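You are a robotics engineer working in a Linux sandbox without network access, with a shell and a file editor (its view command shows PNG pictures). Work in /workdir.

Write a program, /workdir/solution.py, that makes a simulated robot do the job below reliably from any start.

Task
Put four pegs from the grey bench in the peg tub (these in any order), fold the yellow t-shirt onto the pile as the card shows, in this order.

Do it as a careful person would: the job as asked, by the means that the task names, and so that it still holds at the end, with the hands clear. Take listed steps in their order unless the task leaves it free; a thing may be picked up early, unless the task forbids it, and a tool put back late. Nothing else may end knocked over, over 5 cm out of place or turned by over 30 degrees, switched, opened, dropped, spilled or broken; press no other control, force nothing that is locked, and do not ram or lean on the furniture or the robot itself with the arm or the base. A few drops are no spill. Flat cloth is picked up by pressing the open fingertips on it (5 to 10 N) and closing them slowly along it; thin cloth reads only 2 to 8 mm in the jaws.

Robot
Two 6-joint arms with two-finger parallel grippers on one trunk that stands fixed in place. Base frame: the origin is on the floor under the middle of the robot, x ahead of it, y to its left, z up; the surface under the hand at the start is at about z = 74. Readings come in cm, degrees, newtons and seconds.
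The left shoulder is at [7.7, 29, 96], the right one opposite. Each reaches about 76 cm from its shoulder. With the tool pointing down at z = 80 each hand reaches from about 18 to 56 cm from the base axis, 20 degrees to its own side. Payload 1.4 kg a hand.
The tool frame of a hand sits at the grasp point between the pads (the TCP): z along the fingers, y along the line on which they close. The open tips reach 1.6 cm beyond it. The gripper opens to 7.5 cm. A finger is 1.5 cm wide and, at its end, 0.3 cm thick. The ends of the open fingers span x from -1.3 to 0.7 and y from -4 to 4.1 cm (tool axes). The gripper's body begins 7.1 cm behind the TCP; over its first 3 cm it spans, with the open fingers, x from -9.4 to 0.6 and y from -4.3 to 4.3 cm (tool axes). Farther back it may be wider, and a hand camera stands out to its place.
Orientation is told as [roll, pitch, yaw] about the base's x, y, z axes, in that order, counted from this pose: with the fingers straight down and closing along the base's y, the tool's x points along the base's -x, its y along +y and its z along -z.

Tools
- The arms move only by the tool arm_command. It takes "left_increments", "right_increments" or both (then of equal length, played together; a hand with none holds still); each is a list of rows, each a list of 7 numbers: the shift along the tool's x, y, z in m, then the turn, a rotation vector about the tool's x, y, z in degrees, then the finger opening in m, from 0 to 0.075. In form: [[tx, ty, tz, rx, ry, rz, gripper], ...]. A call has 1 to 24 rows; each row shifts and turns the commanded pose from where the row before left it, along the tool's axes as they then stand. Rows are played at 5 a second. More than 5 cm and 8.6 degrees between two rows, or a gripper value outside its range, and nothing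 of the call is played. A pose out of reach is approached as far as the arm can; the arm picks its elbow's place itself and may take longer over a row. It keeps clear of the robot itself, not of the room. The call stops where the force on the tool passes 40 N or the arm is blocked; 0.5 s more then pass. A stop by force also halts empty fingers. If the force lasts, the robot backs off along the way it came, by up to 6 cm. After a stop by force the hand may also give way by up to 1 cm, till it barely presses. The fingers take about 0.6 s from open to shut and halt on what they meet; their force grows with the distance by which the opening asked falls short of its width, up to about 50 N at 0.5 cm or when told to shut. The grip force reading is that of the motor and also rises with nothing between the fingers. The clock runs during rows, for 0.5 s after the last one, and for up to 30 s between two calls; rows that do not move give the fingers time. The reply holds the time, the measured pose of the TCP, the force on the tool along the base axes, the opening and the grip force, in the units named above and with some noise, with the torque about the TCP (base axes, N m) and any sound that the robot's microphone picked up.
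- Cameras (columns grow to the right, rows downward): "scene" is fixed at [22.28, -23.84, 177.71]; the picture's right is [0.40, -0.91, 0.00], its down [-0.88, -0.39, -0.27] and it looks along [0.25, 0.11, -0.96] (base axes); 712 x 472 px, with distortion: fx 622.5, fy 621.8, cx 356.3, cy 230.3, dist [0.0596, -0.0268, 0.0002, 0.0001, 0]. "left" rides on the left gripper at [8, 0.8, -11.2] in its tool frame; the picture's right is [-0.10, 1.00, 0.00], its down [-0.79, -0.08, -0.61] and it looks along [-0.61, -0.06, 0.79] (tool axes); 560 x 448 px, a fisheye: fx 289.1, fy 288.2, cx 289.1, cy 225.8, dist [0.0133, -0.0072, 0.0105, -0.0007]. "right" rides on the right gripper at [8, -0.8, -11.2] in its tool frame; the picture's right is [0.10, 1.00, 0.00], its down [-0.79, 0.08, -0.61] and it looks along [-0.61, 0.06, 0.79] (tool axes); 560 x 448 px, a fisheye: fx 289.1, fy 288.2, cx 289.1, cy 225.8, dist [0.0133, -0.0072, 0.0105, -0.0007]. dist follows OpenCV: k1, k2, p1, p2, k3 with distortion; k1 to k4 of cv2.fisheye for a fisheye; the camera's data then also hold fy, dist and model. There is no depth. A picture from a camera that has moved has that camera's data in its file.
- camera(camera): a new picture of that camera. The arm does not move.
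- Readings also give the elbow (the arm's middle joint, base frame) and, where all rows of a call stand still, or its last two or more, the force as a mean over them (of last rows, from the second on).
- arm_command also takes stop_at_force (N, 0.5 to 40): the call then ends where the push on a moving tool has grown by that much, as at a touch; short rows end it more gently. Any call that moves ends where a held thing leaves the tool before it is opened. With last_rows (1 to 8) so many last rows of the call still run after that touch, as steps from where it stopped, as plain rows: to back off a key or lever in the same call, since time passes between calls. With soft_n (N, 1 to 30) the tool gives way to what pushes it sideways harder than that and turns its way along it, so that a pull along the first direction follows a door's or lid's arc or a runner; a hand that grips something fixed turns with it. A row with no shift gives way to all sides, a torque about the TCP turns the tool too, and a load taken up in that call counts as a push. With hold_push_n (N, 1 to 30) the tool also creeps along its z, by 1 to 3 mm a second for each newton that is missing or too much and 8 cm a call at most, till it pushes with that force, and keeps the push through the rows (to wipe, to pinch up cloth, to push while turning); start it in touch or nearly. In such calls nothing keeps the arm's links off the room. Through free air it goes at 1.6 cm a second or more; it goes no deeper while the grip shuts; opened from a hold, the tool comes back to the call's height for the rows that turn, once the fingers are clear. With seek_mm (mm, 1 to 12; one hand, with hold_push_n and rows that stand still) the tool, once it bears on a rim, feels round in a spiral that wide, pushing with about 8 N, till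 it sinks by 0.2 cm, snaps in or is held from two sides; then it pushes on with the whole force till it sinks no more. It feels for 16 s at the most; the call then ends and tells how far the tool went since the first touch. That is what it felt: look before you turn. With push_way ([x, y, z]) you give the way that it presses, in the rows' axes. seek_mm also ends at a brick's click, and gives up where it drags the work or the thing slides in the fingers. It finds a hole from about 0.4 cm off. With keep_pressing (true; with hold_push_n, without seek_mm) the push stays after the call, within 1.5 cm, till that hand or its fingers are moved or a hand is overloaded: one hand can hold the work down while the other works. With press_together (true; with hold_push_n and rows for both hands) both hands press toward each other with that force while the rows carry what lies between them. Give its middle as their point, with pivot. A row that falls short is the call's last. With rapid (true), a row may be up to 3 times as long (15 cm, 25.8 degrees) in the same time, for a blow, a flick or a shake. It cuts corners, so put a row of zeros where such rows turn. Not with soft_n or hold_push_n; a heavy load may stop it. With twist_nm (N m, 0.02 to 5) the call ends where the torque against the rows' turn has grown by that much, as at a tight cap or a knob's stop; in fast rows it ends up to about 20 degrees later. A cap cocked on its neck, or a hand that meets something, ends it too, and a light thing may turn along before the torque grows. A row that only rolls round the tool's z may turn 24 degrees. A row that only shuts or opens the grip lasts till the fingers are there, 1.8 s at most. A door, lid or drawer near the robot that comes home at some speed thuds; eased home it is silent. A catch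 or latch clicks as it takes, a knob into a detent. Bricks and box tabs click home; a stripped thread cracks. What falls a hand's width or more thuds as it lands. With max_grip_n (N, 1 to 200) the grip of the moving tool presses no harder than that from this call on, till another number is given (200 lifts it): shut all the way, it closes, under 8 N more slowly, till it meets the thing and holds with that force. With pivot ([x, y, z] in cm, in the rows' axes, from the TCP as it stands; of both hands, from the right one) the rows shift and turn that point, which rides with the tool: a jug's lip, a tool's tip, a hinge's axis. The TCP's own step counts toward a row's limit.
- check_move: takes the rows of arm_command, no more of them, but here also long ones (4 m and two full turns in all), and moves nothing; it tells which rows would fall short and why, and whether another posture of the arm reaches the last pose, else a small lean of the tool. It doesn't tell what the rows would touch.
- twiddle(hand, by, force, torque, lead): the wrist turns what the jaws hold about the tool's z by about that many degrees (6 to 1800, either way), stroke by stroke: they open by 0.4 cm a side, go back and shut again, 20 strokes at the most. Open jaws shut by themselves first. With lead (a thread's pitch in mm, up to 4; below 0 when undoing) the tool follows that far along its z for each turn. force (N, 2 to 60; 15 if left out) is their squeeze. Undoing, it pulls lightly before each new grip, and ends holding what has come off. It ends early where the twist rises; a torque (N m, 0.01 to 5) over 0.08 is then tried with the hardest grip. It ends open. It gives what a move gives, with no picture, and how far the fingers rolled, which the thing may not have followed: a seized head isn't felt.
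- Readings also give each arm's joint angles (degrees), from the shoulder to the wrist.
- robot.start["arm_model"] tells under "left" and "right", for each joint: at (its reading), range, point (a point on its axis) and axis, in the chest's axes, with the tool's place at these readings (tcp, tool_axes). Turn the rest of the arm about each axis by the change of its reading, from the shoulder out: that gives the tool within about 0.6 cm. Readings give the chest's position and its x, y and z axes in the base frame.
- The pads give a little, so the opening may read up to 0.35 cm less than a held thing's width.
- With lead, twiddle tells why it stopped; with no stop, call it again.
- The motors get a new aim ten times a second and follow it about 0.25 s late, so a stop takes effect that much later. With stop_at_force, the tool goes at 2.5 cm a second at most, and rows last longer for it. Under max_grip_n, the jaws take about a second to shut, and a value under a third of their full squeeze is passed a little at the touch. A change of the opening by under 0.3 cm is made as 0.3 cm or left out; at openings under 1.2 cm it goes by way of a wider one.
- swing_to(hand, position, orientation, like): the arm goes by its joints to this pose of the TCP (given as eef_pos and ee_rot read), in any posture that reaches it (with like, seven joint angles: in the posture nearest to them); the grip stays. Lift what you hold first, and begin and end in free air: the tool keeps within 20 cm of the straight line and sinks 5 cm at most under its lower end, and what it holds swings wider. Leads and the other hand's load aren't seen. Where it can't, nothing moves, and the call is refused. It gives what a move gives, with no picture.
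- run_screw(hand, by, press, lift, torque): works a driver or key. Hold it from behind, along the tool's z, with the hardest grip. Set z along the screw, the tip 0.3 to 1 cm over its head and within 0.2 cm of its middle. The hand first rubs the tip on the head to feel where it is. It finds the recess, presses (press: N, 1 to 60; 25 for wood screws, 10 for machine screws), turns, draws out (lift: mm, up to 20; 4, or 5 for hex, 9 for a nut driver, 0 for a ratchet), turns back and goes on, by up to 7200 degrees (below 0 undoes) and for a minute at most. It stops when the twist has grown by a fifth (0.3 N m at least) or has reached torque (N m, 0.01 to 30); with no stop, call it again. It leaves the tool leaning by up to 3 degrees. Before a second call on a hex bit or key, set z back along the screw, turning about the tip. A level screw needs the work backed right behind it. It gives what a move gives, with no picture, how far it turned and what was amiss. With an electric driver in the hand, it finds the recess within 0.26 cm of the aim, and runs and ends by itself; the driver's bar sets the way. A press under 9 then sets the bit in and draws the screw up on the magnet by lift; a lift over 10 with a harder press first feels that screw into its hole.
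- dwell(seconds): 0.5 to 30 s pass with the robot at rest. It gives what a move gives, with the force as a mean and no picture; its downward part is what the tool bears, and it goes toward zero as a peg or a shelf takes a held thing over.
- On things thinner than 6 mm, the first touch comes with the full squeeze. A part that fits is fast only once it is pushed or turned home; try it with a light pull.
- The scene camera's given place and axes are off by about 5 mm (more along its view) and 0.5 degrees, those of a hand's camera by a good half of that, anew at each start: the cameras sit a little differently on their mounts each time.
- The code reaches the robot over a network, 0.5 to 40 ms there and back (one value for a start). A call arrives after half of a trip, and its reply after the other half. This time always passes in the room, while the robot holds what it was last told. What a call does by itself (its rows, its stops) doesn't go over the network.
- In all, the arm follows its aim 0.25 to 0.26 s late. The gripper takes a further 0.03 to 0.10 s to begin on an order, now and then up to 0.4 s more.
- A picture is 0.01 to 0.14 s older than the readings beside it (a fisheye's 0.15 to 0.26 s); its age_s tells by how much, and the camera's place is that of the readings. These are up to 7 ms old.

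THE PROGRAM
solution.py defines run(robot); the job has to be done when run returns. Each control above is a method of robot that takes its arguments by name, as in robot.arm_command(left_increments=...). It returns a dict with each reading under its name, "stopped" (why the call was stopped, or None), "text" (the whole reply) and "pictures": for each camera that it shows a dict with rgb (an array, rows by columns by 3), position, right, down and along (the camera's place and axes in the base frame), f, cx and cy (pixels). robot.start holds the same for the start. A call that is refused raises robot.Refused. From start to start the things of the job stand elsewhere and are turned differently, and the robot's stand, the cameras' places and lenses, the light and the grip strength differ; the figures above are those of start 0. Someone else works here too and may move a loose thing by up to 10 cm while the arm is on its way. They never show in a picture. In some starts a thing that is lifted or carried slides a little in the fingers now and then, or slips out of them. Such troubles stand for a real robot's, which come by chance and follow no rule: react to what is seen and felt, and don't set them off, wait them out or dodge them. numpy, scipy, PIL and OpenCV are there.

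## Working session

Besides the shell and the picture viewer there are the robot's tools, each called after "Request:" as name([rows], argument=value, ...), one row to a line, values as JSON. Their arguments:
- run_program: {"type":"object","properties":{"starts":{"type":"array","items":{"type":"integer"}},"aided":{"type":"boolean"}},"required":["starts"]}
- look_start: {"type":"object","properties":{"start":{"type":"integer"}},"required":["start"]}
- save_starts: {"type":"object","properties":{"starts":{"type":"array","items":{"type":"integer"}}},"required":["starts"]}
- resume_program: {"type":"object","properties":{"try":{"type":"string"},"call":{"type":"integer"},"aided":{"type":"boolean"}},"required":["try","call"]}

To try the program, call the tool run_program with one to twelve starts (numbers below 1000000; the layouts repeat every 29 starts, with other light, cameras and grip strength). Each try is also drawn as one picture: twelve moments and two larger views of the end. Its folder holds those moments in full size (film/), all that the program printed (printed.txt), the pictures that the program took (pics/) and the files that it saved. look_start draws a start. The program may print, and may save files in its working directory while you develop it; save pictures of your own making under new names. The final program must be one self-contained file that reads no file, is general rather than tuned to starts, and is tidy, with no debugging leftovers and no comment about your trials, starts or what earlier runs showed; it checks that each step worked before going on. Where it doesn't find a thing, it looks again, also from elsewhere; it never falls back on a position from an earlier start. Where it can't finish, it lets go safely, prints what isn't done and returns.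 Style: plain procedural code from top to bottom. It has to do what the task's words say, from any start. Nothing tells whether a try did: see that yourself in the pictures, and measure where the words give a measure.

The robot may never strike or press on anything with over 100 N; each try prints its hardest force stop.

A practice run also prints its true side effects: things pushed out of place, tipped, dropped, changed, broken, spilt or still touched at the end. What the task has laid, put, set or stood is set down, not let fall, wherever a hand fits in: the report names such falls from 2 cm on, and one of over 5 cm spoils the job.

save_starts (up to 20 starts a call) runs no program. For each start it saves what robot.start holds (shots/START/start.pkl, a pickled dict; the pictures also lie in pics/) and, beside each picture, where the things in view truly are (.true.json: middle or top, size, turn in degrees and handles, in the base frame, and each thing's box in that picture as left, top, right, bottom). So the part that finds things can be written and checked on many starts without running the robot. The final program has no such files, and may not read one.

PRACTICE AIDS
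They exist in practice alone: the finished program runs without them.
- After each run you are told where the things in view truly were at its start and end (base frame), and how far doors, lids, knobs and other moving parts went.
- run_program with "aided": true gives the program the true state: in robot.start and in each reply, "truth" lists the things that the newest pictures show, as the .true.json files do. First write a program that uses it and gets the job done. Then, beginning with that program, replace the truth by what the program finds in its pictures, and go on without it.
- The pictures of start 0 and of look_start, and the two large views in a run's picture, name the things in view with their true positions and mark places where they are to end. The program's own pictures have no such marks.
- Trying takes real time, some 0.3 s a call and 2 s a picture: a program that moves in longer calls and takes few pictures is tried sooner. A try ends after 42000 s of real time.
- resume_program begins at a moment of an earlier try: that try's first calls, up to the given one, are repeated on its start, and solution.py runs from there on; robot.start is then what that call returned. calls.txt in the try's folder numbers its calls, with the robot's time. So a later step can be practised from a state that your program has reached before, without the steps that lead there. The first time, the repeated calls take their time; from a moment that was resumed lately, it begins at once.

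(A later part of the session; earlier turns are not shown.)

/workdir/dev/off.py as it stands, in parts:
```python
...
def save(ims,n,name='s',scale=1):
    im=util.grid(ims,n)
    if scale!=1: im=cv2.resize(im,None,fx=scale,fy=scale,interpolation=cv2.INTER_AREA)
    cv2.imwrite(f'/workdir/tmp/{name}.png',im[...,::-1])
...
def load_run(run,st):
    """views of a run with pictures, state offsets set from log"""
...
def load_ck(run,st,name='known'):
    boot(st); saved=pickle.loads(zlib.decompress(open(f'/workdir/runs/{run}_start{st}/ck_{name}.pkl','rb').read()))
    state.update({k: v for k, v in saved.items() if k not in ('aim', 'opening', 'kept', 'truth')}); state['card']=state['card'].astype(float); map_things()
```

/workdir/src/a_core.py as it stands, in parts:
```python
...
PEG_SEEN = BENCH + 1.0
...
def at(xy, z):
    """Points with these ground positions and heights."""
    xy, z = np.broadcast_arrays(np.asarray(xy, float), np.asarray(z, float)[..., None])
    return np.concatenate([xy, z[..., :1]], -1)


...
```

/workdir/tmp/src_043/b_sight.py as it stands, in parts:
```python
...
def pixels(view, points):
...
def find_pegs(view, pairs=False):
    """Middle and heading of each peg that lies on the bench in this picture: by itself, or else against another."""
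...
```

```bash
cd /workdir; sed -n 1,300p src/e_cloth.py
```

```text
# ---------------------------------------------------------------- handling cloth

def see_shirt(z=BENCH + 0.4):
    """Look till the whole shirt has been seen; keep its top view and give its colours."""
    views, targets = [], [GRID[state["shirt"]].mean(0)]
    ground = (depth(state["bench"]) > -1.5) | (depth(closed(state["bench"], 15)) > 0) & (state["card"] < 5)
    for attempt in range(5):
        stands = ((110, 0, 0), (102, 0, 0), (102, 50, 0), (102, -50, 0))
        views += itertools.islice(views_of(nearest_hand(targets[-1]), targets[-1], stands), 1)
        found = []
        if views:
            colours, quality = mosaic(views, z)
            found = patches(closed(coloured(colours, "yellow") & ground & (quality > 0), 0.4), 60)
        if not found:
            views += sweep("left", (5, -40)) + sweep("right", (-50, -5, 40))
            continue
        unseen = [GRID[patch].mean(0) for patch in patches(rim_of(found[0], 0, 1.5) & ground & (quality < 0.22), 0.5)]
        unseen = [place for place in unseen if norm(place - targets).min() > 4]
        if not unseen:
            break
        targets.append(unseen[0])
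    if not found:
        raise Trouble("the shirt is not on the bench")
    printed = (depth(found[0]) > -4) & ground & (colours[..., 2] - colours[..., 0] > 0.3) & (state["obstacles"] > 2)
    printed &= depth(covered(outline(found[0]))) > -1.5 * (z < BENCH + 2)
    state["shirt"] = opened(ndimage.binary_fill_holes(found[0] | closed(printed | found[0], 0.6)), 0.4)
    state["shirt"] = patches(state["shirt"], 0)[0]
    keep(colours)  #dev
    return colours


def corners_of(mask):
    """The convex corners of a mask: their places, the headings that lead into them, and their angles."""
    edge = ndimage.gaussian_filter1d(outline(mask), 1.5, axis=0, mode="wrap")
    before, after = (np.roll(edge, shift, 0) - edge for shift in (10, -10))
    angle = abs(wrap(heading(before) - heading(after)))
    angle[~mask[cell(edge + (before + after) / 2)]] = 180
    sharp = (angle == ndimage.minimum_filter1d(angle, 25, mode="wrap")) & (angle < 140)
    return edge[sharp], heading(before + after)[sharp], angle[sharp]


def pinch_options(hand, spot, yaw, fussy, period):
    """Costs and postures (over and on the cloth) of the pinches with level fingertips at a spot, the cheapest first.

    They close across about this yaw; with a period of 360 it also matters which finger is on which side.
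    """
    turn, lean = choices(np.arange(-180, 180, 10), np.arange(-45, 53, 3))
    axes = tool(yaw + turn, lean)
    tcp = at(spot - 1.6 * axes[:, :2, 2], BENCH + tip_drop(axes, PINCH))
    ways = np.stack([solve(hand, tcp + height * UP, axes) for height in (3.5, -PRESS)], 1)
    cost = 0.05 * abs(ways[:, 1, 5]) + 0.5 * abs(lean) + 0.5 * np.clip(35 - ways[:, 0, 2], 0, None)
    cost += fussy * abs(wrap(turn, period))
    able = np.flatnonzero((headroom(hand, ways).min(1) > -0.5) & (fussy * abs(wrap(turn, period)) < 46))
    order = able[np.argsort(cost[able])]
    return cost[order], ways[order]


def level_yaw(hand, joints):
    return heading(pose_of(hand, joints)[1][:, 1]) - 90


def plan_pinches(spots, yaws, fussy=0.3, period=180):
    """Postures of the best pinches for these hands at their spots; None if there are none."""
    options = {hand: pinch_options(hand, spots[hand], yaws[hand], fussy, period) for hand in spots}
    if not all(len(costs) for costs, _ in options.values()):
        return None
    if len(spots) == 1:
        return {hand: ways[0] for hand, (_, ways) in options.items()}
    costs = options["left"][0][:, None] + options["right"][0]
    order = np.argsort(costs, None)[:12000]
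    for some in np.array_split(order, len(order) // 600 + 1):
        ways = {hand: options[hand][1][k] for hand, k in zip(HANDS, np.unravel_index(some, costs.shape))}
        apart = gap(ways).min(1) > 3
        if apart.any():
            return {hand: ways[hand][apart.argmax()] for hand in HANDS}


def shifted(hand, joints, shift):
    """These postures with the TCP shifted, where the arm can do that."""
    tcp, axes = pose_of(hand, joints)
    moved = tilted(hand, tcp + shift, axes)
    return np.where(np.isnan(moved), joints, moved)


def seen_shift(hand, spot, z):
    """How far this hand sees the shirt's outline round a spot off from where the top view has it."""
    colours, quality = top_view(snapshot(hand), z)
    near = (norm(GRID - spot) < 9) & (depth(quality > 0.1) > 0.5)
    edge = GRID[near & (abs(depth(closed(coloured(colours, "yellow"), 0.4))) < 0.2)]
    shifts = np.stack(choices(*[np.arange(-2, 2.1, CELL)] * 2), 1)
    misfit = abs(depth(state["shirt"])[cell(edge - shifts[:, None])]).clip(0, 1.5).sum(1)
    return shifts[(misfit / max(len(edge), 30) + 0.08 * norm(shifts)).argmin()]


def approach(plans, opening, z=BENCH + 0.5, apart=3.0):
    """Bring the hands over their pinches and let each check its place by its own camera; give the shifts found.

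    Neither hand shifts away from the other by more than this.
    """
    high = {hand: shifted(hand, plans[hand][0], 6 * UP) for hand in plans}
    if len(plans) == 2 and gap(high) < 2.5:
        high = {hand: plans[hand][0] for hand in plans}
    travel(high, opening=0)
    shifts = {hand: at(seen_shift(hand, pose_of(hand, plans[hand][1])[0][:2], z), 0) for hand in plans}
    log("shifts", *shifts.values())  #dev
    for hand in plans:
        away = at(unit(heading(aim_point(hand) - aim_point(OTHER[hand]))), 0)
        shifts[hand] -= away * max(shifts[hand] @ away - apart, 0)
        plans[hand] = shifted(hand, plans[hand], shifts[hand])
    move({hand: [plans[hand][0]] for hand in plans}, opening=opening, rest=1)
    return shifts


def press(goals, deep, harder=dict.fromkeys(HANDS, 0)):
    """Go down to these postures, and trim them till the fingertips bear on the cloth as hard as they should.

    An arm is the stiffer the nearer it works to its base, and so is told to go less deep there.
    """
    far = {hand: norm(pose_of(hand, goals[hand])[0][:2] - BASE[hand][:2]) for hand in goals}
    wanted = {hand: (deep + harder[hand]) * np.clip((far[hand] / 46) ** 2, 0.55, 1) for hand in goals}
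    off = {hand: deep - wanted[hand] for hand in goals}
    for _ in range(4):
        goals = {hand: shifted(hand, goals[hand], UP * np.clip(off[hand], -0.7, 0.7)) for hand in goals}
        try:
            move({hand: [goals[hand]] for hand in goals}, step=2, rest=1)
        except Trouble:
            wanted = {hand: 0.7 * wanted[hand] for hand in goals}
            off = dict.fromkeys(goals, 0.6)
            continue
        off = {hand: lag(hand)[2] - wanted[hand] for hand in goals}
        log("press", *[np.r_[lag(hand), wanted[hand], state["reply"][hand + "_wrist_force"][2]] for hand in goals])  #dev
        if max(map(abs, off.values())) < 0.35:
            return


def pinch(plans, opening=PINCH):
    """Press the open fingertips on the cloth and close them, harder and again where they come up empty."""
    empty = list(plans)
    for attempt in range(3):
        harder = {hand: 0.3 * attempt + 0.08 * min(state["misses"][hand], 3) for hand in empty}
        press({hand: plans[hand][1] for hand in empty}, PRESS, harder)
        grip(empty, 0)
        log("shut", *[round(width(hand), 2) for hand in plans])  #dev
        empty = [hand for hand in plans if width(hand) < 0.11]
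        if not empty:
            return
        state["misses"].update({hand: state["misses"][hand] + 1 for hand in empty})
        move({hand: [plans[hand][0]] for hand in empty}, opening=opening + 0.7 * (attempt + 1))
    raise Trouble("the cloth could not be pinched")


def release(hands, opening=PINCH):
    grip(hands, opening, rest=1)
    rise(hands, 6)


def back_off(shifts, height):
    """Draw the open hands out of the cloth by these shifts, as far as they can go, and lift them."""
    with suppress(Trouble):
        move({hand: [shifted(hand, aim_joints(hand), shift)] for hand, shift in shifts.items()}, step=2)
    rise(shifts, height)


def yaw_of(hand):
    """The yaw of a hand, as postures takes it."""
    joints = aim_joints(hand)
    tcp, axes = pose_of(hand, joints)
    facing = bearing(hand, tcp)
    tilt = np.degrees(np.arctan2(axes[:2, 2] @ unit(facing), -axes[2, 2]))
    return heading(axes[:, 1] @ tool(facing, tilt) @ DOWN) + facing - 90


def carry(paths, yaws, step=4.6, rest=0):
    """Take the hands along these lists of points, in step, turning them evenly to these yaws."""
    ways = {}
    for hand, path in paths.items():
        facing = bearing(hand, path)
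        first = wrap(yaw_of(hand) - bearing(hand, aim_point(hand)))
        rolls = np.linspace(first, np.clip(wrap(yaws[hand] - facing[-1]), -105, 105), len(path) + 1)[1:]
        ways[hand] = postures(hand, path, facing + rolls)
        for share, margin in ((1, -0.7), (0.5, -0.7), (0, -0.7), (0, -2)):
            others = postures(hand, path, facing + rolls * share, margin)
            ways[hand] = np.where(np.isnan(ways[hand]), others, ways[hand])
    if len(path) > 1 and any(np.isnan(way[-1, 0]) for way in ways.values()):
        ways = {hand: way[:-1] for hand, way in ways.items()}
    both = {hand: ways.get(hand, aim_joints(hand)) for hand in HANDS}
    if gap(both).min() < -1:
        log("carry", gap(both), *[np.c_[paths[h], ways[h]] for h in paths])  #dev
        raise Trouble("the hands cannot take the cloth that way")
    move(ways, step=step, rest=rest)
    if not all(map(holds, paths)):
        raise Trouble("the cloth slipped")


def strain(hand, points):
    """How hard it is for a hand to work at these places on the bench: zero where it is easy."""
    far = norm(points - BASE[hand][:2])
    near_robot = np.clip(25 - points[..., 0], 0, None) * (abs(points[..., 1]) < 60)
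    return 0.1 * np.clip(far - 56, 0, None) ** 2 + 3 * np.clip(far - 67, 0, None) + 0.3 * near_robot ** 2


def sampled(headings, count=6000):
    """Places on the bench, spread evenly, each with one of these headings."""
    draw = np.random.default_rng(0)
    places = GRID[(state["free_of_tub"] > 1) & (norm(GRID) < 85)]
    return places[draw.integers(len(places), size=count)], draw.choice(headings, count)


def lay_path(end, trail, run, height):
    """Points from this high and this far toward the trailing heading down to the end of a lay."""
    shares = np.linspace(1, 0, 7)
    return at(end[:, None] + (run[:, None] * shares)[..., None] * unit(trail)[:, None],
              BENCH + 2.3 + height[:, None] * shares)


def best_lay(paths, cost):
    """Of the lays with these paths for the hands, the index of the cheapest that the arms can follow."""
    order = np.argsort(cost)
    for some in np.array_split(order[:1200], 8):
        ways = {hand: postures(hand, paths[hand][some], bearing(hand, paths[hand][some])) for hand in paths}
        able = np.all([~np.isnan(way).any((1, 2)) for way in ways.values()], 0)
        if len(ways) == 2:
            able &= gap(ways).min(1) > 2
        if able.any():
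            return some[able.argmax()]
    raise Trouble("there is no room to lay the shirt out")


def hold_points(middles, trail, span):
    """Where the left and the right hand are, this far apart across the trailing heading, round these middles."""
    across = at(unit(90 + wrap(trail, 180)), 0)[..., None, :] * span / 2
    return {"left": middles + across, "right": middles - across}


def lift_to(points, yaws):
    """Lift the cloth, upward first and then over, till the hands are at these points."""
    shares = np.linspace(0, 1, 7)[1:, None] ** vec(1.6, 1.6, 0.9)
    carry({hand: aim_point(hand) + (points[hand] - aim_point(hand)) * shares for hand in points}, yaws)


def stretch():
    """Draw the hands apart till the cloth between them is taut; give the span that it has."""
    for _ in range(16):
        across = aim_point("left") - aim_point("right")
        way = across / norm(across)
        held_back = (lag("right") - lag("left")) @ way
        log("span", norm(across), held_back)  #dev
        if held_back > 1.7 or norm(across) > 56:
            break
        carry({hand: (aim_point(hand) + way * side)[None] for hand, side in zip(HANDS, (1.5, -1.5))},
              {hand: yaw_of(hand) for hand in HANDS}, rest=1)
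    return norm(across) - held_back - 0.5


def plan_strip(hand, way):
    """A path for one hand that draws what hangs from it into a strip trailing about this way, both ends in reach."""
    end, trail = sampled(ALL_ROUND, 30000)
    off = abs(wrap(trail - way))
    run = np.resize(vec(68, 60, 52), len(end))
    paths = lay_path(end, trail, run, np.full(len(end), 51))
    room = state["free"][cell(placed(np.stack(choices(np.linspace(0, 48, 7), (-5, 5)), 1), end, trail))]
    cost = short_of(room, 5).sum(1) - 0.05 * np.minimum(room.min(1), 12) + 0.03 * off + 0.15 * short_of(-off, -40)
    cost += short_of(state["free"][cell(paths[:, 0])], 4) - 0.1 * run
    tips = end, end + 48 * unit(trail)
    cost += np.min([strain("left", left) + strain("right", right) for left, right in (tips, tips[::-1])], 0)
    cost += strain(hand, end) + 99 * (norm(paths[:, 0, :2] - BASE[hand][:2]) > 66)
    best = best_lay({hand: paths}, cost)
    log("strip", hand, end[best], trail[best], run[best], cost[best])  #dev
    return paths[best]


def lay_strip(hand, path):
    lift_to({hand: path[0]}, {hand: bearing(hand, path[0])})
    carry({hand: path[1:]}, {hand: bearing(hand, path[-1])})
    release([hand])
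    state.update(shirt=norm(GRID - path[4, :2]) < 5, held=path[-1:, :2], way=path[0, 1] - path[-1, 1])


def let_go():
    """Free the hands: lay down what hangs from them, open them and lift them clear."""
    for _ in range(4):
        hanging = sorted((hand for hand in HANDS if holds(hand) and aim_point(hand)[2] > BENCH + 4), key=width)[-1:]
        try:
            for hand in HANDS:
                if hand not in hanging:
                    release([hand], min(max(width(hand) + 1, 2.5), 7.5))
            for hand in hanging:
                park(OTHER[hand])
                lay_strip(hand, plan_strip(hand, 90 if hand == "left" else -90))
            return
        except Trouble as trouble:
            log("trouble letting go", trouble)  #dev
            continue


# ---------------------------------------------------------------- spreading the shirt

def plan_spread():
    """Where to spread the shirt for folding: the middle of its hem and the heading of its collar."""
    far = np.max([norm(GRID - BASE[hand][:2]) for hand in HANDS], 0)
```

```bash
cd /workdir; sed -n 300,600p src/e_cloth.py; cat src/f_fold.py
```

```text
    far = np.max([norm(GRID - BASE[hand][:2]) for hand in HANDS], 0)
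    if depth(state["bench"] & (far < 66)).max() < 12:
        raise Trouble("too little of the bench lies within reach of both hands")
    hem, collar = sampled(np.arange(150, 211, 2.5), 60000)

    def points(*marks):
        return placed(vec(*marks, *(vec(*marks) * (1, -1))), hem, collar)

    body = points((0, 2), (0, 7), (0, 11), (0, 15.5), (14, 15.5))
    sleeves, neck = points((26, 18), (34, 19)), points((LENGTH, 6))
    cost = 3 * short_of(state["free_of_tub"][cell(np.concatenate([body, sleeves], 1))], 2).sum(1)
    cost += 0.4 * short_of(state["free_of_tub"][cell(neck)], 2).sum(1) + 0.25 * abs(collar - 180)
    for_tub = state["free_of_tub"][cell(placed(vec((-6, -25), (0, -27), (10, -28)), hem, collar))].max(1)
    cost += short_of(for_tub, TUB_RADIUS + 2)
    cost += 0.5 * short_of(state["obstacles"][cell(points((26, 22), (34, 24)))], 4).sum(1)
    cost += 2 * short_of(sleeves[:, 1::2, 0], 22).sum(1) + 0.3 * short_of(neck[..., 0], 21).sum(1)
    cost += 1.5 * short_of(points((31, 0))[:, 0, 1], -5)
    for hand, corner in zip(HANDS[::-1], np.swapaxes(points((1.4, 6)), 0, 1)):
        far = norm(corner - BASE[hand][:2])
        cost += 0.015 * short_of(-far, -56) ** 2 + 0.5 * short_of(-far, -63.5) + 6 * short_of(-far, -66.5)
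    set_heights(BENCH + state["card"])
    best = next((k for k in np.argsort(cost)[:500] if can_lay_hem(hem[k], collar[k])), None)
    map_things()
    if best is None:
        raise Trouble("there is no room to spread the shirt")
    log("spread at", hem[best], collar[best], cost[best])  #dev
    return hem[best], collar[best]


def can_lay_hem(hem, collar):
    paths = hold_points(plan_hem_lay(hem, collar), collar, BREADTH - 1)
    return gap({hand: postures(hand, path, bearing(hand, path), 0) for hand, path in paths.items()}).min() > 1.5


def work_area(hem, collar):
    """The cells that a shirt spread here covers, and those between it and the pile."""
    shirt = placed(vec((0, -16), (0, 16), (26, -18), (34, -25), (LENGTH, -20), (LENGTH, 30)), hem, collar)
    return covered(np.vstack([shirt, placed(vec((14, 0), (-14, 0)), state["pile"][:2], state["pile"][2])]))


def brink_from(place, way):
    """How far the bench goes on from this place toward this heading."""
    steps = np.arange(15, 70, 0.5)
    return steps[state["bench"][cell(place + steps[:, None] * unit(way))].argmin()]


def plan_hem_lay(hem, collar):
    """Middles between the hands that lay the hanging shirt in its place, over the bench's edge if there is room."""
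    brink = brink_from(hem, collar)
    if (hem + brink * unit(collar))[0] > PLATE[0] + 7:
        along, height = vec((brink + 4, 49), (brink + 4, 33), (brink + 3, 17), (brink - 3, 12), (brink * 0.65, 8),
                            (brink * 0.35, 5), (2.7, 2.3)).T
    else:
        run = min((hem[0] - PLATE[0] - 2) / -unit(collar)[0], LENGTH + 5)
        along, height = np.vstack([(run, 49), np.linspace((run, min(run + 1, 44)), (2, 2.3), 7)]).T
    return at(hem + along[:, None] * unit(collar), BENCH + height)


def plan_lay(span):
    """Middles between the hands that lay out what hangs between them toward the robot; and where it trails."""
    end, trail = sampled(np.arange(-60, 61, 5.0), 15000)
    run = np.resize(vec(39, 36, 33), len(end))
    middles = lay_path(end, trail, run, run)
    sheet = np.stack(choices(np.linspace(0, 32, 5), np.linspace(-1, 1, 5)), 1)
    sheet[:, 1] *= np.interp(sheet[:, 0], (0, 32), (span / 2 + 2, 17))
    cost = short_of(state["free"][cell(placed(sheet, end, trail))], 3.5).sum(1) + 0.02 * abs(trail) - 0.3 * run
    cost += short_of(state["free"][cell(placed(vec((0, -12), (0, 0), (0, 12)), middles[:, 0, :2], trail))], 1).sum(1)
    for along, width_there in ((0, span), (30, 26)):
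        for hand, points in hold_points(at(end + along * unit(trail), 0)[:, None], trail, width_there).items():
            cost += strain(hand, points[:, 0, :2])
    paths = hold_points(middles, trail, span)
    cost += sum(2 * short_of(-norm(paths[hand][:, 0, :2] - BASE[hand][:2]), -64) for hand in HANDS)
    best = best_lay(paths, cost)
    log("lay two", span, end[best], trail[best], run[best], cost[best])  #dev
    return middles[best], trail[best]


def smooth_out(yaw):
    """Set both pinches down and open them outward, so that the fingertips draw the pleats flat."""
    spots = {hand: aim_point(hand)[:2] + 1.6 * pose_of(hand, aim_joints(hand))[1][:2, 2] for hand in HANDS}
    landings = plan_pinches(spots, dict.fromkeys(HANDS, yaw), fussy=2, period=360)
    if landings:
        move({hand: [shifted(hand, landings[hand][1], 0.2 * UP)] for hand in HANDS}, step=2, rest=1)
        apart = at(2.2 * unit(heading(spots["left"] - spots["right"])), 0)
        move({hand: [shifted(hand, aim_joints(hand), side * apart)] for hand, side in zip(HANDS, (1, -1))},
             step=0.8, opening=PINCH, rest=1)


def lay_by_two(plans, likely_hem):
    """Hang the shirt from two pinches, draw it taut and lay it out: in its place for folding if they hold the hem.

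    Gives the kind of lay that it was.
    """
    span = norm(pose_of("left", plans["left"][1])[0] - pose_of("right", plans["right"][1])[0])
    in_place = plan_hem_lay(*state["spread"]), state["spread"][1]
    middles, trail = in_place if likely_hem else plan_lay(max(span, 40))
    approach(plans, PINCH)
    pinch(plans)
    hang = hold_points(middles, trail, max(span - 4, 20))
    lift_to({hand: hang[hand][0] for hand in HANDS}, dict.fromkeys(HANDS, wrap(trail, 180)))
    span = stretch()
    layers = np.array([width(hand) for hand in HANDS])
    by_hem = BREADTH - 8 < span < BREADTH + (4.5 if likely_hem else 1.5 if layers.max() < THICK else -1)
    log("taut", span, by_hem)  #dev
    middles, trail = in_place if by_hem else plan_lay(span)
    paths, yaws = hold_points(middles, trail, span), dict.fromkeys(HANDS, wrap(trail, 180))
    lift_to({hand: paths[hand][0] for hand in HANDS}, yaws)
    carry({hand: paths[hand][1:] for hand in HANDS}, yaws, step=3.2 if by_hem else 4.6)
    if by_hem:
        smooth_out(wrap(trail, 180))
    release(HANDS)
    state["shirt"] = norm(GRID - middles[-1, :2] - 18 * unit(trail)) < 5
    state["held"] = np.array([paths[hand][-1, :2] for hand in HANDS])
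    state["by_neck"] = (span < LENGTH + 1) & (layers > max(THICK, layers.min() + 0.12))
    return "hem" if by_hem else "pair"


def lay_by_one(spots, yaws, ways):
    """Lay the shirt as a strip from the first of these spots that can be pinched, if possible by a single layer."""
    tried = 0
    for spot, yaw, way in zip(spots, yaws, ways):
        options = {hand: pinch_options(hand, spot, yaw, 0.2, 180) for hand in HANDS}
        hand = min(HANDS, key=lambda hand: options[hand][0].min(initial=np.inf))
        if not len(options[hand][0]):
            continue
        plans, path = {hand: options[hand][1][0]}, plan_strip(hand, way)
        park(OTHER[hand])
        approach(plans, PINCH)
        pinch(plans)
        tried += 1
        if width(hand) < 0.65 or tried == 2:
            lay_strip(hand, path)
            return
        release([hand])
    raise Trouble("no corner of the shirt could be pinched")


def find_hem():
    """The middle of the hem, the heading from it toward the collar, and its length, if the hem lies open."""
    places, _, _ = corners_of(state["shirt"])
    inside = depth(state["shirt"])
    best = 1, None
    for first, second in itertools.permutations(places, 2):
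        span, middle, collar = norm(second - first), (first + second) / 2, heading(second - first) + 90
        if BREADTH - 6 < span < BREADTH + 3:
            edge = np.stack(choices(0, np.linspace(-0.5, 0.5, 13) * span), 1)
            sides = [np.stack(choices(np.arange(2, 15, 2), side * span / 2), 1) for side in (-1, 1)]
            edge, *sides = (abs(inside[cell(placed(line, middle, collar))]) for line in (edge, *sides))
            filled = inside[cell(middle + 9 * unit(collar))] > 6
            score = 4 - edge.max() - min(side.mean() for side in sides) - 0.4 * max(side.mean() for side in sides)
            if filled and score > best[0]:
                best = score, (middle, collar, span)
    log("hem", best[0])  #dev
    return best[1]


def shows_print(colours, hem, collar):
    """Whether the print shows on the chest of a shirt with the middle of its hem here."""
    along, across = ((GRID - hem) @ unit(collar + turn) for turn in (0, 90))
    chest = (along > 15) & (along < 26) & (abs(across) < 8) & (depth(state["shirt"]) > 1.5)
    return (chest & (colours[..., 2] > colours[..., 0])).sum() * CELL ** 2 > 5


def lies_flat(hem, collar):
    """Whether the shirt covers its whole shape, as far as that is on the bench, with both sleeves out."""
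    half = np.vstack([np.stack(choices(np.arange(6, 35, 2), np.arange(0, 15, 2)), 1),
                      [[2, 0], [2, 6], [2, 13], [32, 16.3], [38.5, 0], [39, 6]]])
    shape = np.vstack([half, half * (1, -1)])
    where = cell(placed(shape, hem, collar))
    along, across = ((GRID[state["shirt"]] - hem) @ unit(collar + turn) for turn in (0, 90))
    stray = (along < -3) | (along < 20) & (abs(across) > 17.5) | (along > LENGTH + 3)
    log("flat", shape[~state["shirt"][where] & state["bench"][where]][:6], stray.sum())  #dev
    return (state["shirt"][where] | ~state["bench"][where] | (GRID_X[where] < PLATE[0] + 5)).all() and stray.sum() * CELL ** 2 < 2


def plan_pair(spots, yaws, fussy=0.3, period=180):
    """Pinches for the left and the right hand at these spots; None if the hands would have to cross or cannot."""
    if abs(wrap(heading(spots[0] - spots[1]) - 90)) < 65:
        return plan_pinches(dict(zip(HANDS, spots)), dict(zip(HANDS, yaws)), fussy, period)


def pair_at(corners, pairs):
    """Pinches at the first of these pairs of corners that the hands can take; None if there is none."""
    places, inward, _ = corners
    for pair in pairs[:6]:
        order = sorted(pair, key=lambda k: -places[k, 1])
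        plans = plan_pair(places[order] + 2.3 * unit(inward[order]), inward[order])
        if plans:
            log("pair", places[order])  #dev
            return plans


def pairs_to_take(places, least):
    """Pairs of these corners, the best first: those that may be the hem's, and those that open the shirt further.

    The hem is a straight edge that trailed in the last lay. The ends of a strip must be this far apart. A thick
    corner that was held less than the shirt's diagonal from the other one is likely the neck, and not taken again.
    """
    held, inside, hems, others = state["held"], depth(state["shirt"]), {}, {}
    trailing = abs((places - held[0]) @ unit(heading(held[-1] - held[0]) + 90))
    for new, old in itertools.permutations(range(len(places)), 2):
        span, off = norm(places[new] - places[old]), norm(held - places[old]).min()
        edge = inside[cell(np.linspace(places[new], places[old], 15))]
        if len(held) == 1 and span > least:
            others[new, old] = span
        elif len(held) == 2 and trailing[new] > 12 and off < 8 and span > 20:
            neck = state["by_neck"][norm(held - places[old]).argmin()]
            others[new, old] = trailing[new] - 0.3 * off + 0.3 * span - 10 * neck
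        elif len(held) == 2 and trailing[new] > trailing[old] > 13 and 22.5 < span < 34 and abs(edge - 1.8).max() < 2.4:
            hems[new, old] = trailing[new] + trailing[old]
    return [sorted(pairs, key=pairs.get, reverse=True) for pairs in (hems, others)]


def lay_by_a_corner(lays):
    """Lay the shirt from the corner that trailed last time, or else from a sharp and near one.

    Strips go to and fro, so that each end keeps to its own side.
    """
    places, inward, angles = corners_of(state["shirt"])
    cost = angles + norm(places) + 5 * np.minimum(strain("left", places), strain("right", places))
    if len(state["held"]):
        cost -= 5 * norm(places[:, None] - state["held"]).min(1)
    elif len(lays) > 1:
        cost += 40 * np.random.default_rng(len(lays)).random(len(cost))
    order = np.argsort(cost)
    way = 90 if lays[-1] in ("strip", "turn") and state["way"] < 0 else -90
    lay_by_one(places[order] + 2.3 * unit(inward[order]), inward[order], itertools.repeat(way))
    return "strip"


def lay_open_shirt(hem, collar, face_up):
    """Lay an open shirt anew, each hand taking a corner of the side that is its own once the shirt lies face down.

    Where the hands would have to cross for that, one corner is first taken to its own side, and the rest trails.
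    """
    sides = vec(1, -1) if face_up else vec(-1, 1)
    inner = GRID[depth(state["shirt"]) > 1.6]
    corners = [inner[(inner @ unit(collar + 135 * side)).argmax()] for side in sides]
    sleeves = [hem + station * unit(collar) + (outer - 2) * unit(collar + 90 * side)
               for side in sides for outer, station in [widest(hem, collar, side, np.arange(22, 38.0))]]
    spots, yaws = np.array(corners + sleeves), collar - np.r_[45 * sides, 90 * sides]
    for pair in ([2, 3], [0, 3], [2, 1]):
        plans = plan_pair(spots[pair], yaws[pair])
        if plans:
            log("known pair", pair, spots[pair])  #dev
            return lay_by_two(plans, False)
    lay_by_one(spots, yaws, (-90, 90, -90, 90))
    return "turn"


def lay_anew(colours, lays):
    """Lay the shirt in the way that suits how it lies after these kinds of lay; give the kind of this one."""
    area = state["shirt"].sum() * CELL ** 2
    if lays[-1] == "hem" and area > 950:
        return lay_open_shirt(*state["spread"], shows_print(colours, *state["spread"]))
    found = find_hem() if lays[-1] in ("hem", "pair") else None
    if found:
        hem, collar, span = found
        face_up = shows_print(colours, hem, collar)
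        spots = placed(vec((1, 1.9 - span / 2), (1, span / 2 - 1.9)), hem, collar)
        plans = None if face_up else plan_pair(spots, [collar - 180] * 2, 1, 360)
        log("face up", face_up, collar, bool(plans))  #dev
        if plans:
            return lay_by_two(plans, True)
        if face_up or area > 950:
            return lay_open_shirt(hem, collar, face_up)
    if len(state["held"]):
        corners = corners_of(state["shirt"])
        sure = lays[-1] == "turn" or lays[-3:] == ["strip"] * 3
        hems, others = pairs_to_take(corners[0], 34 if sure else 40 if lays[-2:] == ["strip"] * 2 else 44)
        plans = pair_at(corners, hems) if lays[-1] == "pair" and lays[-2] in ("pair", "hem") else None
        if plans:
            return lay_by_two(plans, True)
        plans = pair_at(corners, others) if lays[-4:] != ["pair"] * 4 and (area > 400 or sure) else None
        if plans:
            return lay_by_two(plans, False)
    return lay_by_a_corner(lays)


def spread_shirt():
    """Open the shirt, corner by corner, till it lies flat and face down; give the middle of its hem and its heading."""
    state["held"], lays = np.zeros((0, 2)), ["none"]
    for _ in range(40):
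        try:
            colours = see_shirt()
            if lays[-1] == "hem":
                hem, collar = middle_line(*state["spread"], {1: BREADTH / 2, -1: BREADTH / 2})
                if lies_flat(hem, collar) and not shows_print(colours, hem, collar):
                    return hem, collar
            lays.append(lay_anew(colours, lays))
        except Trouble as trouble:
            log("trouble", trouble)  #dev
            state["held"] = np.zeros((0, 2))
            lays.append("none")
            let_go()
            if lays[-6:] == ["none"] * 6:
                raise
    raise Trouble("the shirt could not be spread")


# ---------------------------------------------------------------- folding

def edges(hem, collar, stations):
    """How far the shirt reaches to either side of its middle line, at these distances from its hem."""
    across = np.arange(-30, 30, CELL)
    inside = state["shirt"][cell(placed(np.stack(choices(stations, across), 1), hem, collar))].reshape(len(across), -1)
    return np.stack([across[inside.argmax(0)], across[::-1][inside[::-1].argmax(0)]]) * inside.any(0)


def ends(hem, collar, places):
    """Where the shirt begins and ends along its length, at these distances from its middle line."""
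    return 20 - edges(hem + 20 * unit(collar), collar + 90, places)[::-1]


def reach_of(hem, collar, side, stations):
    return side * edges(hem, collar, stations)[int(side > 0)]


def widest(hem, collar, side, stations):
    """How far the shirt reaches out on this side within these distances from its hem, and at which distance."""
    reaches = ndimage.uniform_filter1d(reach_of(hem, collar, side, stations), 3)
    return reaches.max(), stations[reaches > reaches.max() - 0.7].mean()


def middle_line(hem, collar, halves):
    """The middle of the hem and the heading of the collar, measured from the sides that are {side: this far out}."""
    stations = np.arange(8, 24.0 if min(halves.values()) > 12 else 34.0)
    for _ in range(2):
        middles = np.mean([side * (reach_of(hem, collar, side, stations) - half) for side, half in halves.items()], 0)
        slope, offset = np.polyfit(stations, middles, 1)
        hem, collar = hem + offset * unit(collar + 90), collar + np.degrees(np.arctan(slope))
    return hem + np.median(ends(hem, collar, np.arange(-5, 6.0))[0]) * unit(collar), collar


def arc(shift, height, landing):
    """Distances and heights along an arc that ends this far above the bench."""
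    shares = np.linspace(0, 1, 13)[1:]
    return shift * (1 - np.cos(np.pi * shares)) / 2, height * np.sin(np.pi * shares) ** 1.3 + landing * shares


def plan_flap(hand, spot, way, shift, tilt):
    """Cost, pinch and postures that take an edge at a spot over in an arc, the tool tilting back toward the fold."""
    costs, plans = (values[:150] for values in pinch_options(hand, spot, way + 90, 1, 180))
    along, height = arc(shift, 0.36 * shift, 0.5)
    tilts = turned(at(unit(way + 90), 0) * np.linspace(0, tilt, len(along) + 1)[1:, None])
    axes = tilts @ pose_of(hand, plans[:, 1])[1][:, None]
    tips = spot + along[:, None] * unit(way)
    ways = tilted(hand, at(tips - 1.6 * axes[..., :2, 2], BENCH + height + tip_drop(axes, 0.3)), axes)
    forced = np.degrees(np.arccos((pose_of(hand, ways)[1][..., 2] * axes[..., 2]).sum(-1).clip(-1, 1))).max(1)
    costs = np.where(headroom(hand, ways).min(1) > -0.5, costs + forced, np.inf)
    best = np.argsort(costs)[:1]
    return costs[best].min(initial=np.inf), plans[best], ways[best]


def fold_edge(hem, collar, side, stations, line, slant, tilt):
    """Take the shirt's side, where it is widest within these distances from the hem, over a fold at this line."""
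    for again in range(3):
        outer, station = widest(hem, collar, side, stations)
        if outer < line + 2.8:
            return
        spot = placed(vec((station, side * (outer - 1.1))), hem, collar)[0]
        shift = 2 * (max(outer, BREADTH / 2 + (tilt > 0) - 2 * again) - line) - 3.8
        options = {(hand, less): plan_flap(hand, spot, collar - (90 - slant) * side, shift, tilt - less)
                   for hand in HANDS for less in {0, tilt / 2, tilt}}
        hand, less = min(options, key=lambda option: options[option][0] + option[1])
        cost, plans, ways = options[hand, less]
        log("flap", hand, side, station, outer, line, shift, tilt - less, cost)  #dev
        if np.isinf(cost):
            raise Trouble("a fold is out of reach")
        plans = {hand: plans[0]}
        try:
            park(OTHER[hand])
            found = approach(plans, PINCH)[hand]
            pinch(plans)
            move({hand: shifted(hand, ways[0], found)}, step=3, rest=1)
            move({hand: [shifted(hand, aim_joints(hand), UP * (tilt - less) / 60)]}, opening=2.5, rest=1)
            back_off({hand: -4 * pose_of(hand, aim_joints(hand))[1][:, 2]}, 5)
        except Trouble as trouble:
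            log("trouble", trouble)  #dev
            release([hand])
        see_shirt()
        log("edges", edges(hem, collar, np.arange(2, 40, 6.0)))  #dev
    raise Trouble("a side would not stay folded")


def fold_sides(hem, collar):
    """Fold each side in, at the hem so far that the chest will hide it, then by the sleeve; give the middle line."""
    corner, sleeve = np.arange(2, 3.1, 0.5), np.arange(25, 37.0)
    fold_edge(hem, collar, 1, corner, AT_HEM + 0.7, 0, 0)
    hem, collar = middle_line(hem, collar, {-1: BREADTH / 2})
    fold_edge(hem, collar, 1, sleeve, AT_SLEEVE, 7, 45)
    hem, collar = middle_line(hem, collar, {-1: BREADTH / 2})
    fold_edge(hem, collar, -1, corner, AT_HEM, 0, 0)
    first = np.median(reach_of(hem, collar, 1, sleeve))
    log("first", first)  #dev
    fold_edge(hem, collar, -1, sleeve, AT_SLEEVE + np.clip(AT_SLEEVE - first, -0.7, 0.5), 7, 45)
    return middle_line(hem, collar, {1: AT_SLEEVE, -1: AT_SLEEVE})


def plan_hem_fold(spots, collar, shift, draw):
    """Pinches at these spots, and the postures that lift them to draw the shirt back, then roll them over."""
    along = arc(shift, 0, 0)[0]
    height = np.interp(along, (0, 2.5, 8, shift - 7, shift - 2.5, shift), (0, 4, 6.5, 7, 5, 1.5))
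    along = short_of(draw, along)
    path = at(along[:, None] * unit(collar), np.maximum(height, 2.2 * draw * (1 - along / 24)))
    plans = plan_pinches(dict(zip(HANDS, spots)), dict(zip(HANDS, (collar + 135, collar - 135))), fussy=1)
    yaws = plans and {hand: level_yaw(hand, plans[hand][1]) + spin for hand, spin in zip(HANDS, (-70, 70))}
    landings = plans and plan_pinches(dict(zip(HANDS, spots + path[-1, :2])), yaws, 1.5, 360)
    log("hem fold", spots, shift, draw, bool(plans), bool(landings))  #dev
    shares = np.linspace(0, 1, len(path) + 1)[1:, None]
    for splay in (0, 6, 12, 18, 24) if landings else ():
        ways = {}
        for hand, side in zip(HANDS, (-1, 1)):
            both = np.array([plans[hand][1], landings[hand][1]])
            first, last = pose_of(hand, both)[0]
            points = first + path + (last - first - at(path[-1, :2], 0)) * shares + PRESS * UP
            apart = turned(at(-side * unit(collar), 0) * splay * np.sin(np.pi * shares).clip(0, 0.6) / 0.6)
            ways[hand] = tilted(hand, points, apart @ pose_of(hand, between(both, shares[:, 0]))[1])
        if gap(ways).min() > 2.2:
            return plans, ways


def fold_hem(hem, collar):
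    """Fold the hem up to the collar by its corners, first drawing the shirt back where it lies too near the robot.

    It goes slowly, so that the upper half does not drag the lower one along.
    """
    sides = edges(hem, collar, np.arange(1.5, 4)).mean(1)
    sides = sides.mean() + max(np.ptp(sides) / 2 - 1.2, 5.5) * vec(-1, 1)
    corners = placed(np.stack([ends(hem, collar, sides)[0].clip(-1.5, 2) + 1.4, sides], 1), hem, collar)
    too_near = 24.5 - (corners + HEM_SHIFT * unit(collar))[:, 0].min()
    draw = np.clip(max(too_near, LENGTH - 4 - brink_from(hem, collar)), 0, 9)
    for inset, more in itertools.product(range(5), (0, 2)):
        planned = plan_hem_fold(corners + inset * unit(collar), collar, HEM_SHIFT - 2 * inset, draw + more)
        if planned:
            break
    else:
        raise Trouble("the hem fold is out of reach")
    plans, ways = planned
    found = approach(plans, PINCH, apart=0.2)
    pinch(plans)
    move({hand: shifted(hand, ways[hand], found[hand]) for hand in HANDS}, step=1.2, rest=1)
    release(HANDS)
    state["shirt"] = norm(GRID - hem - (32 - draw) * unit(collar)) < 5


def find_fold(place, collar):
    """The middle of the fold of a shirt that is folded in half about here, and the heading from it."""
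    across = np.arange(-6, 6.5, 0.5)
    for _ in range(2):
        place = place + np.median(edges(place, collar, np.arange(3, 12.0)).mean(0)) * unit(collar + 90)
        slope, offset = np.polyfit(across, ends(place, collar, across)[0], 1)
        place, collar = place + offset * unit(collar), collar - np.degrees(np.arctan(slope))
    return place, collar


def lies_neat():
    """Whether the shirt is square and of the size on the card, with nothing sticking out.

    What hangs over the bench's edge is not seen, and is missing from its length.
    """
    middle, angle, *sides = box_of(opened(state["shirt"], 2.5))
    spots = abs((GRID[state["shirt"]] - middle) @ unit(angle + vec(0, 90)).T)
    out = (spots - vec(*sides) / 2).max()
    log("neat", vec(*sides), out, 100 * len(spots) * CELL ** 2 / np.prod(sides))  #dev
    sides[0] += 1.0 * (state["shirt"] & ~state["bench"]).any()
    return abs(sides - FOLDED).max() < 2.4 and out < 1.5 and len(spots) * CELL ** 2 > 0.8 * np.prod(sides)


def fold_shirt():
    """Spread the shirt and fold it to the size of those on the pile, anew if need be; give its fold and heading."""
    for attempt in range(FOLD_TRIES):
        hem, collar = spread_shirt()
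        checkpoint("flat")  #dev
        try:
            hem, collar = fold_sides(hem, collar)
            checkpoint("sides")  #dev
            fold_hem(hem, collar)
            see_shirt(BENCH + 1.2)
            fold, collar = find_fold(hem + ends(hem, collar, np.zeros(1))[0] * unit(collar), collar)
            log("packet", fold, collar, edges(fold, collar, np.arange(1, 24, 3.0)), ends(fold, collar, np.arange(-8, 9, 4.0)))  #dev
            checkpoint("hem")  #dev
            if lies_neat() or attempt == FOLD_TRIES - 1:
                return fold, collar
        except Trouble as trouble:
            log("trouble", trouble)  #dev
            let_go()
    raise Trouble("the shirt could not be folded")
```

```bash
cd /workdir; cut -c1-260 runs/052_start238/log.txt | head -70
```

```text
99:128/208 calibrated 22 0.2 [-0.1,1.3,-0.7,4.2,0.7,0.9,-0.1,0.0,0.0,-0.6,2.0,-1.0,5.0,0.5,-2.1,0.2,0.0,-0.0] [48.8,-41.4,77.2]
99:128/215 pile [53.1,-43.8] 162.9 21.1 17.9
99:128/215 pile [53.6,-43.7] 163.1 21.2 18.0
99:128/216 pile [53.4,-43.8] 162.1 21.3 18.0
99:128/216 pile [53.2,-43.6] 162.1 21.2 18.0
99:128/217 pile [53.4,-43.5] 162.3 21.3 17.8
99:128/217 pile [52.9,-43.3] 162.6 20.4 17.7
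103:152/232 checkpoint known
103:152/239 pegs 0 [47.4,7.3] [48.9,36.7] [37.9,22.4] [32.2,31.5]
106:158/244 peg left [47.4,8.4] 157.6 26.4 [[49.0, 8.5, 74.8]]
109:162/247 took 1.5 [-0.1,-0.0,0.1]
113:166/251 tub [67.7,15.6] 1.5 [[68.9, 15.8, 76.3]]
115:169/254 drop [0.1,-0.2,0.2]
120:175/259 peg left [48.8,36.8] 56.6 12.9 [[50.3, 36.9, 74.8]]
123:180/263 took 1.5 [0.1,0.1,0.1]
127:185/268 tub [67.7,15.8] 1.5 [[68.9, 15.8, 76.3]]
129:188/271 drop [-0.0,0.2,0.2]
134:194/277 peg left [37.6,22.0] -178.5 12.9 [[39.4, 22.2, 74.8]]
137:198/280 took 1.5 [-0.1,-0.1,-0.0]
141:202/285 tub [67.8,15.8] 1.5 [[68.9, 15.8, 76.3]]
143:205/288 drop [0.1,-0.0,0.1]
148:211/294 peg left [32.3,31.6] 174.9 30.9 [[34.0, 31.6, 74.8]]
151:216/297 took 1.5 [0.1,-0.1,0.1]
155:221/302 tub [67.6,15.8] 1.5 [[68.9, 15.8, 76.3]]
157:224/306 drop [0.2,-0.1,0.3]
197:276/348 pegs 4 [61.4,-7.2]
212:297/366 trouble a peg was not found
261:358/426 pegs 3 [61.6,-8.0]
276:383/450 trouble a peg was not found
319:438/500 pegs 3 [60.9,-6.8]
334:460/520 trouble a peg was not found
383:521/580 pegs 3
421:576/632 pegs 3 [59.8,-6.7]
436:600/652 trouble a peg was not found
486:662/705 Traceback (most recent call last):
  File "solution.py", line 2162, in run
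    stow_pegs(views)
    ~~~~~~~~~^^^^^^^
  File "solution.py", line 1011, in stow_pegs
    raise Trouble("not all four pegs are in the tub")
<run_path>.Trouble: not all four pegs are in the tub
```

```bash
cd /workdir; cat dev/off.py; ls runs/052_start238 | head -30; ls runs/052_start238/pics | sed -n 1,200p | tr '\n' ' '
```

```text
"""offline access to src/*"""
import sys,glob,pickle,time,types; sys.path.insert(0,'/workdir/dev')
import util
for f in sorted(glob.glob('/workdir/src/*.py')): exec(compile(open(f).read(),f,'exec'))
QUIET=[0]
def log(*a):
    if not QUIET[0]: print(*[np.round(x, 1).tolist() if isinstance(x, (np.ndarray, np.floating, float)) else x for x in a])
def boot(st): wake(types.SimpleNamespace(start=pickle.load(open(f'/workdir/shots/{st%29}/start.pkl','rb'))))
def views10(st):
    import an10
    boot(st); V,pegs=an10.load(st); out=[]
    for h,tag,cam,rj,aj,oj in V:
        if tag=='quick': continue
        place,frame=state['mount'][h]; axes=frame_of(cam)@frame.T
        out.append(dict(cam,hand=h,tag=tag,motors=solve(h,cam['position']-axes@place,axes,limited=False),hidden=SHUT_FINGERS,other=oj))
    return out,pegs
def show(colours): return np.clip(np.exp(colours)*130,0,255).astype(np.uint8)
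def px(xy):
    r,c=cell(np.asarray(xy,float)[...,:2]); return np.stack([c,r],-1).astype(np.int32)
def save(ims,n,name='s',scale=1):
    im=util.grid(ims,n)
    if scale!=1: im=cv2.resize(im,None,fx=scale,fy=scale,interpolation=cv2.INTER_AREA)
    cv2.imwrite(f'/workdir/tmp/{name}.png',im[...,::-1])
import zlib,os,re
def load_run(run,st):
    """views of a run with pictures, state offsets set from log"""
    d=f'/workdir/runs/{run}_start{st}'; boot(st)
    V=pickle.load(open(d+'/views.pkl','rb')); F=sorted((f for f in glob.glob(d+'/pics/*.png') if not os.path.basename(f).startswith('000')),key=lambda f:int(os.path.basename(f).split('_')[0]))
    assert len(V)==len(F),(len(V),len(F))
    import json
    for h in HANDS:
        p=json.load(open(d+f'/pics/000_{h}.json')); p={k:np.array(v) if isinstance(v,list) else v for k,v in p.items()}
    F=[f for v,f in zip(V,F) if v]; V=[v for v in V if v]
    for v,f in zip(V,F): v['rgb']=cv2.imread(f)[...,::-1].copy(); v['call']=int(os.path.basename(f).split('_')[0])-1
    m=re.search(r'(\d+):.*calibrated \d+ \S+ (\[.*?\]) (\[.*?\])',open(d+'/log.txt').read())
    if m:
        x=np.array(eval(m[2])).reshape(2,9)
        for h,e in zip(HANDS,x): state['offsets'][h],state['skew'][h]=e[:6],e[6:]
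        state['pile_top']=eval(m[3])[2]; state['cal_call']=int(m[1])
    for h in HANDS:
        S=[v for v in V[:14] if v['hand']==h]
        if S: learn_tint(S)
    return V
def load_ck(run,st,name='known'):
    boot(st); saved=pickle.loads(zlib.decompress(open(f'/workdir/runs/{run}_start{st}/ck_{name}.pkl','rb').read()))
    state.update({k: v for k, v in saved.items() if k not in ('aim', 'opening', 'kept', 'truth')}); state['card']=state['card'].astype(float); map_things()
calls.txt
ck_known.pkl
film
film.png
log.txt
pics
printed.txt
solution.py
views.pkl
000_left.json 000_left.png 000_right.json 000_right.png 000_scene.json 000_scene.png 005_right.json 005_right.png 008_right.json 008_right.png 012_right.json 012_right.png 015_right.json 015_right.png 019_right.json 019_right.png 022_right.json 022_right.png 027_left.json 027_left.png 031_left.json 031_left.png 034_left.json 034_left.png 038_left.json 038_left.png 042_left.json 042_left.png 045_left.json 045_left.png 049_left.json 049_left.png 052_left.json 052_left.png 056_left.json 056_left.png 059_left.json 059_left.png 063_left.json 063_left.png 069_right.json 069_right.png 072_right.json 072_right.png 076_right.json 076_right.png 079_right.json 079_right.png 083_right.json 083_right.png 087_right.json 087_right.png 092_right.json 092_right.png 096_right.json 096_right.png 099_right.json 099_right.png 104_right.json 104_right.png 107_right.json 107_right.png 111_right.json 111_right.png 114_right.json 114_right.png 118_right.json 118_right.png 123_left.json 123_left.png 127_left.json 127_left.png 135_left.json 135_left.png 143_left.json 143_left.png 151_left.json 151_left.png 158_left.json 158_left.png 166_left.json 166_left.png 174_left.json 174_left.png 182_left.json 182_left.png 189_left.json 189_left.png 193_left.json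 193_left.png 196_left.json 196_left.png 199_left.json 199_left.png 202_left.json 202_left.png 206_left.json 206_left.png 210_right.json 210_right.png 213_right.json 213_right.png 217_right.json 217_right.png 220_right.json 220_right.png 224_left.json 224_left.png 228_left.json 228_left.png 231_left.json 231_left.png 234_left.json 234_left.png 237_left.json 237_left.png 241_left.json 241_left.png 244_left.json 244_left.png 252_left.json 252_left.png 256_left.json 256_left.png 259_left.json 259_left.png 262_left.json 262_left.png 265_left.json 265_left.png 268_left.json 268_left.png 273_right.json 273_right.png 276_right.json 276_right.png 279_right.json 279_right.png 282_right.json 282_right.png 286_right.json 286_right.png 289_right.json 289_right.png 293_left.json 293_left.png 296_left.json 296_left.png 300_left.json 300_left.png 303_left.json 303_left.png 306_left.json 306_left.png 309_left.json 309_left.png 312_left.json 312_left.png 321_left.json 321_left.png 324_left.json 324_left.png 327_left.json 327_left.png 330_left.json 330_left.png 333_left.json 333_left.png 337_left.json 337_left.png 341_right.json 341_right.png 344_right.json 344_right.png 347_right.json 347_right.png 350_right.json 350_right.png 355_left.json 355_left.png 358_left.json 358_left.png 361_left.json 361_left.png 364_left.json 364_left.png 367_left.json 367_left.png 371_left.json 371_left.png 374_left.json 374_left.png 382_left.json 382_left.png 385_left.json 385_left.png 388_left.json 388_left.png 391_left.json 391_left.png 
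```

```bash
cd /workdir; cat > dev/fp.py <<'E'
import sys; sys.path.insert(0,'/workdir/dev')
from off import *
run,st,lo,hi=sys.argv[1],int(sys.argv[2]),int(sys.argv[3]),int(sys.argv[4])
V=load_run(run,st); load_ck(run,st)
ims=[]
for v in V:
    if lo<=v['ncall']<=hi:
        P=find_pegs(v)
        if P:
            print(v['ncall'],v['call'],[(np.round(p[0],1).tolist(),round(p[1])) for p in P])
            im=v['rgb'].copy()
            for p in P:
                c=pixels(v,at(p[0],PEG_SEEN)); cv2.circle(im,tuple(c.astype(int).tolist()),25,(255,0,255),1)
            ims.append(im)
save(ims[:4],2)
E
python3 dev/fp.py 052 238 158 262
```

```text
187 216 [([61.4, -7.2], 102)]
190 219 [([59.8, -6.8], 104)]
239 272 [([61.6, -8.0], 98)]
254 288 [([97.9, -10.0], 92)]
```

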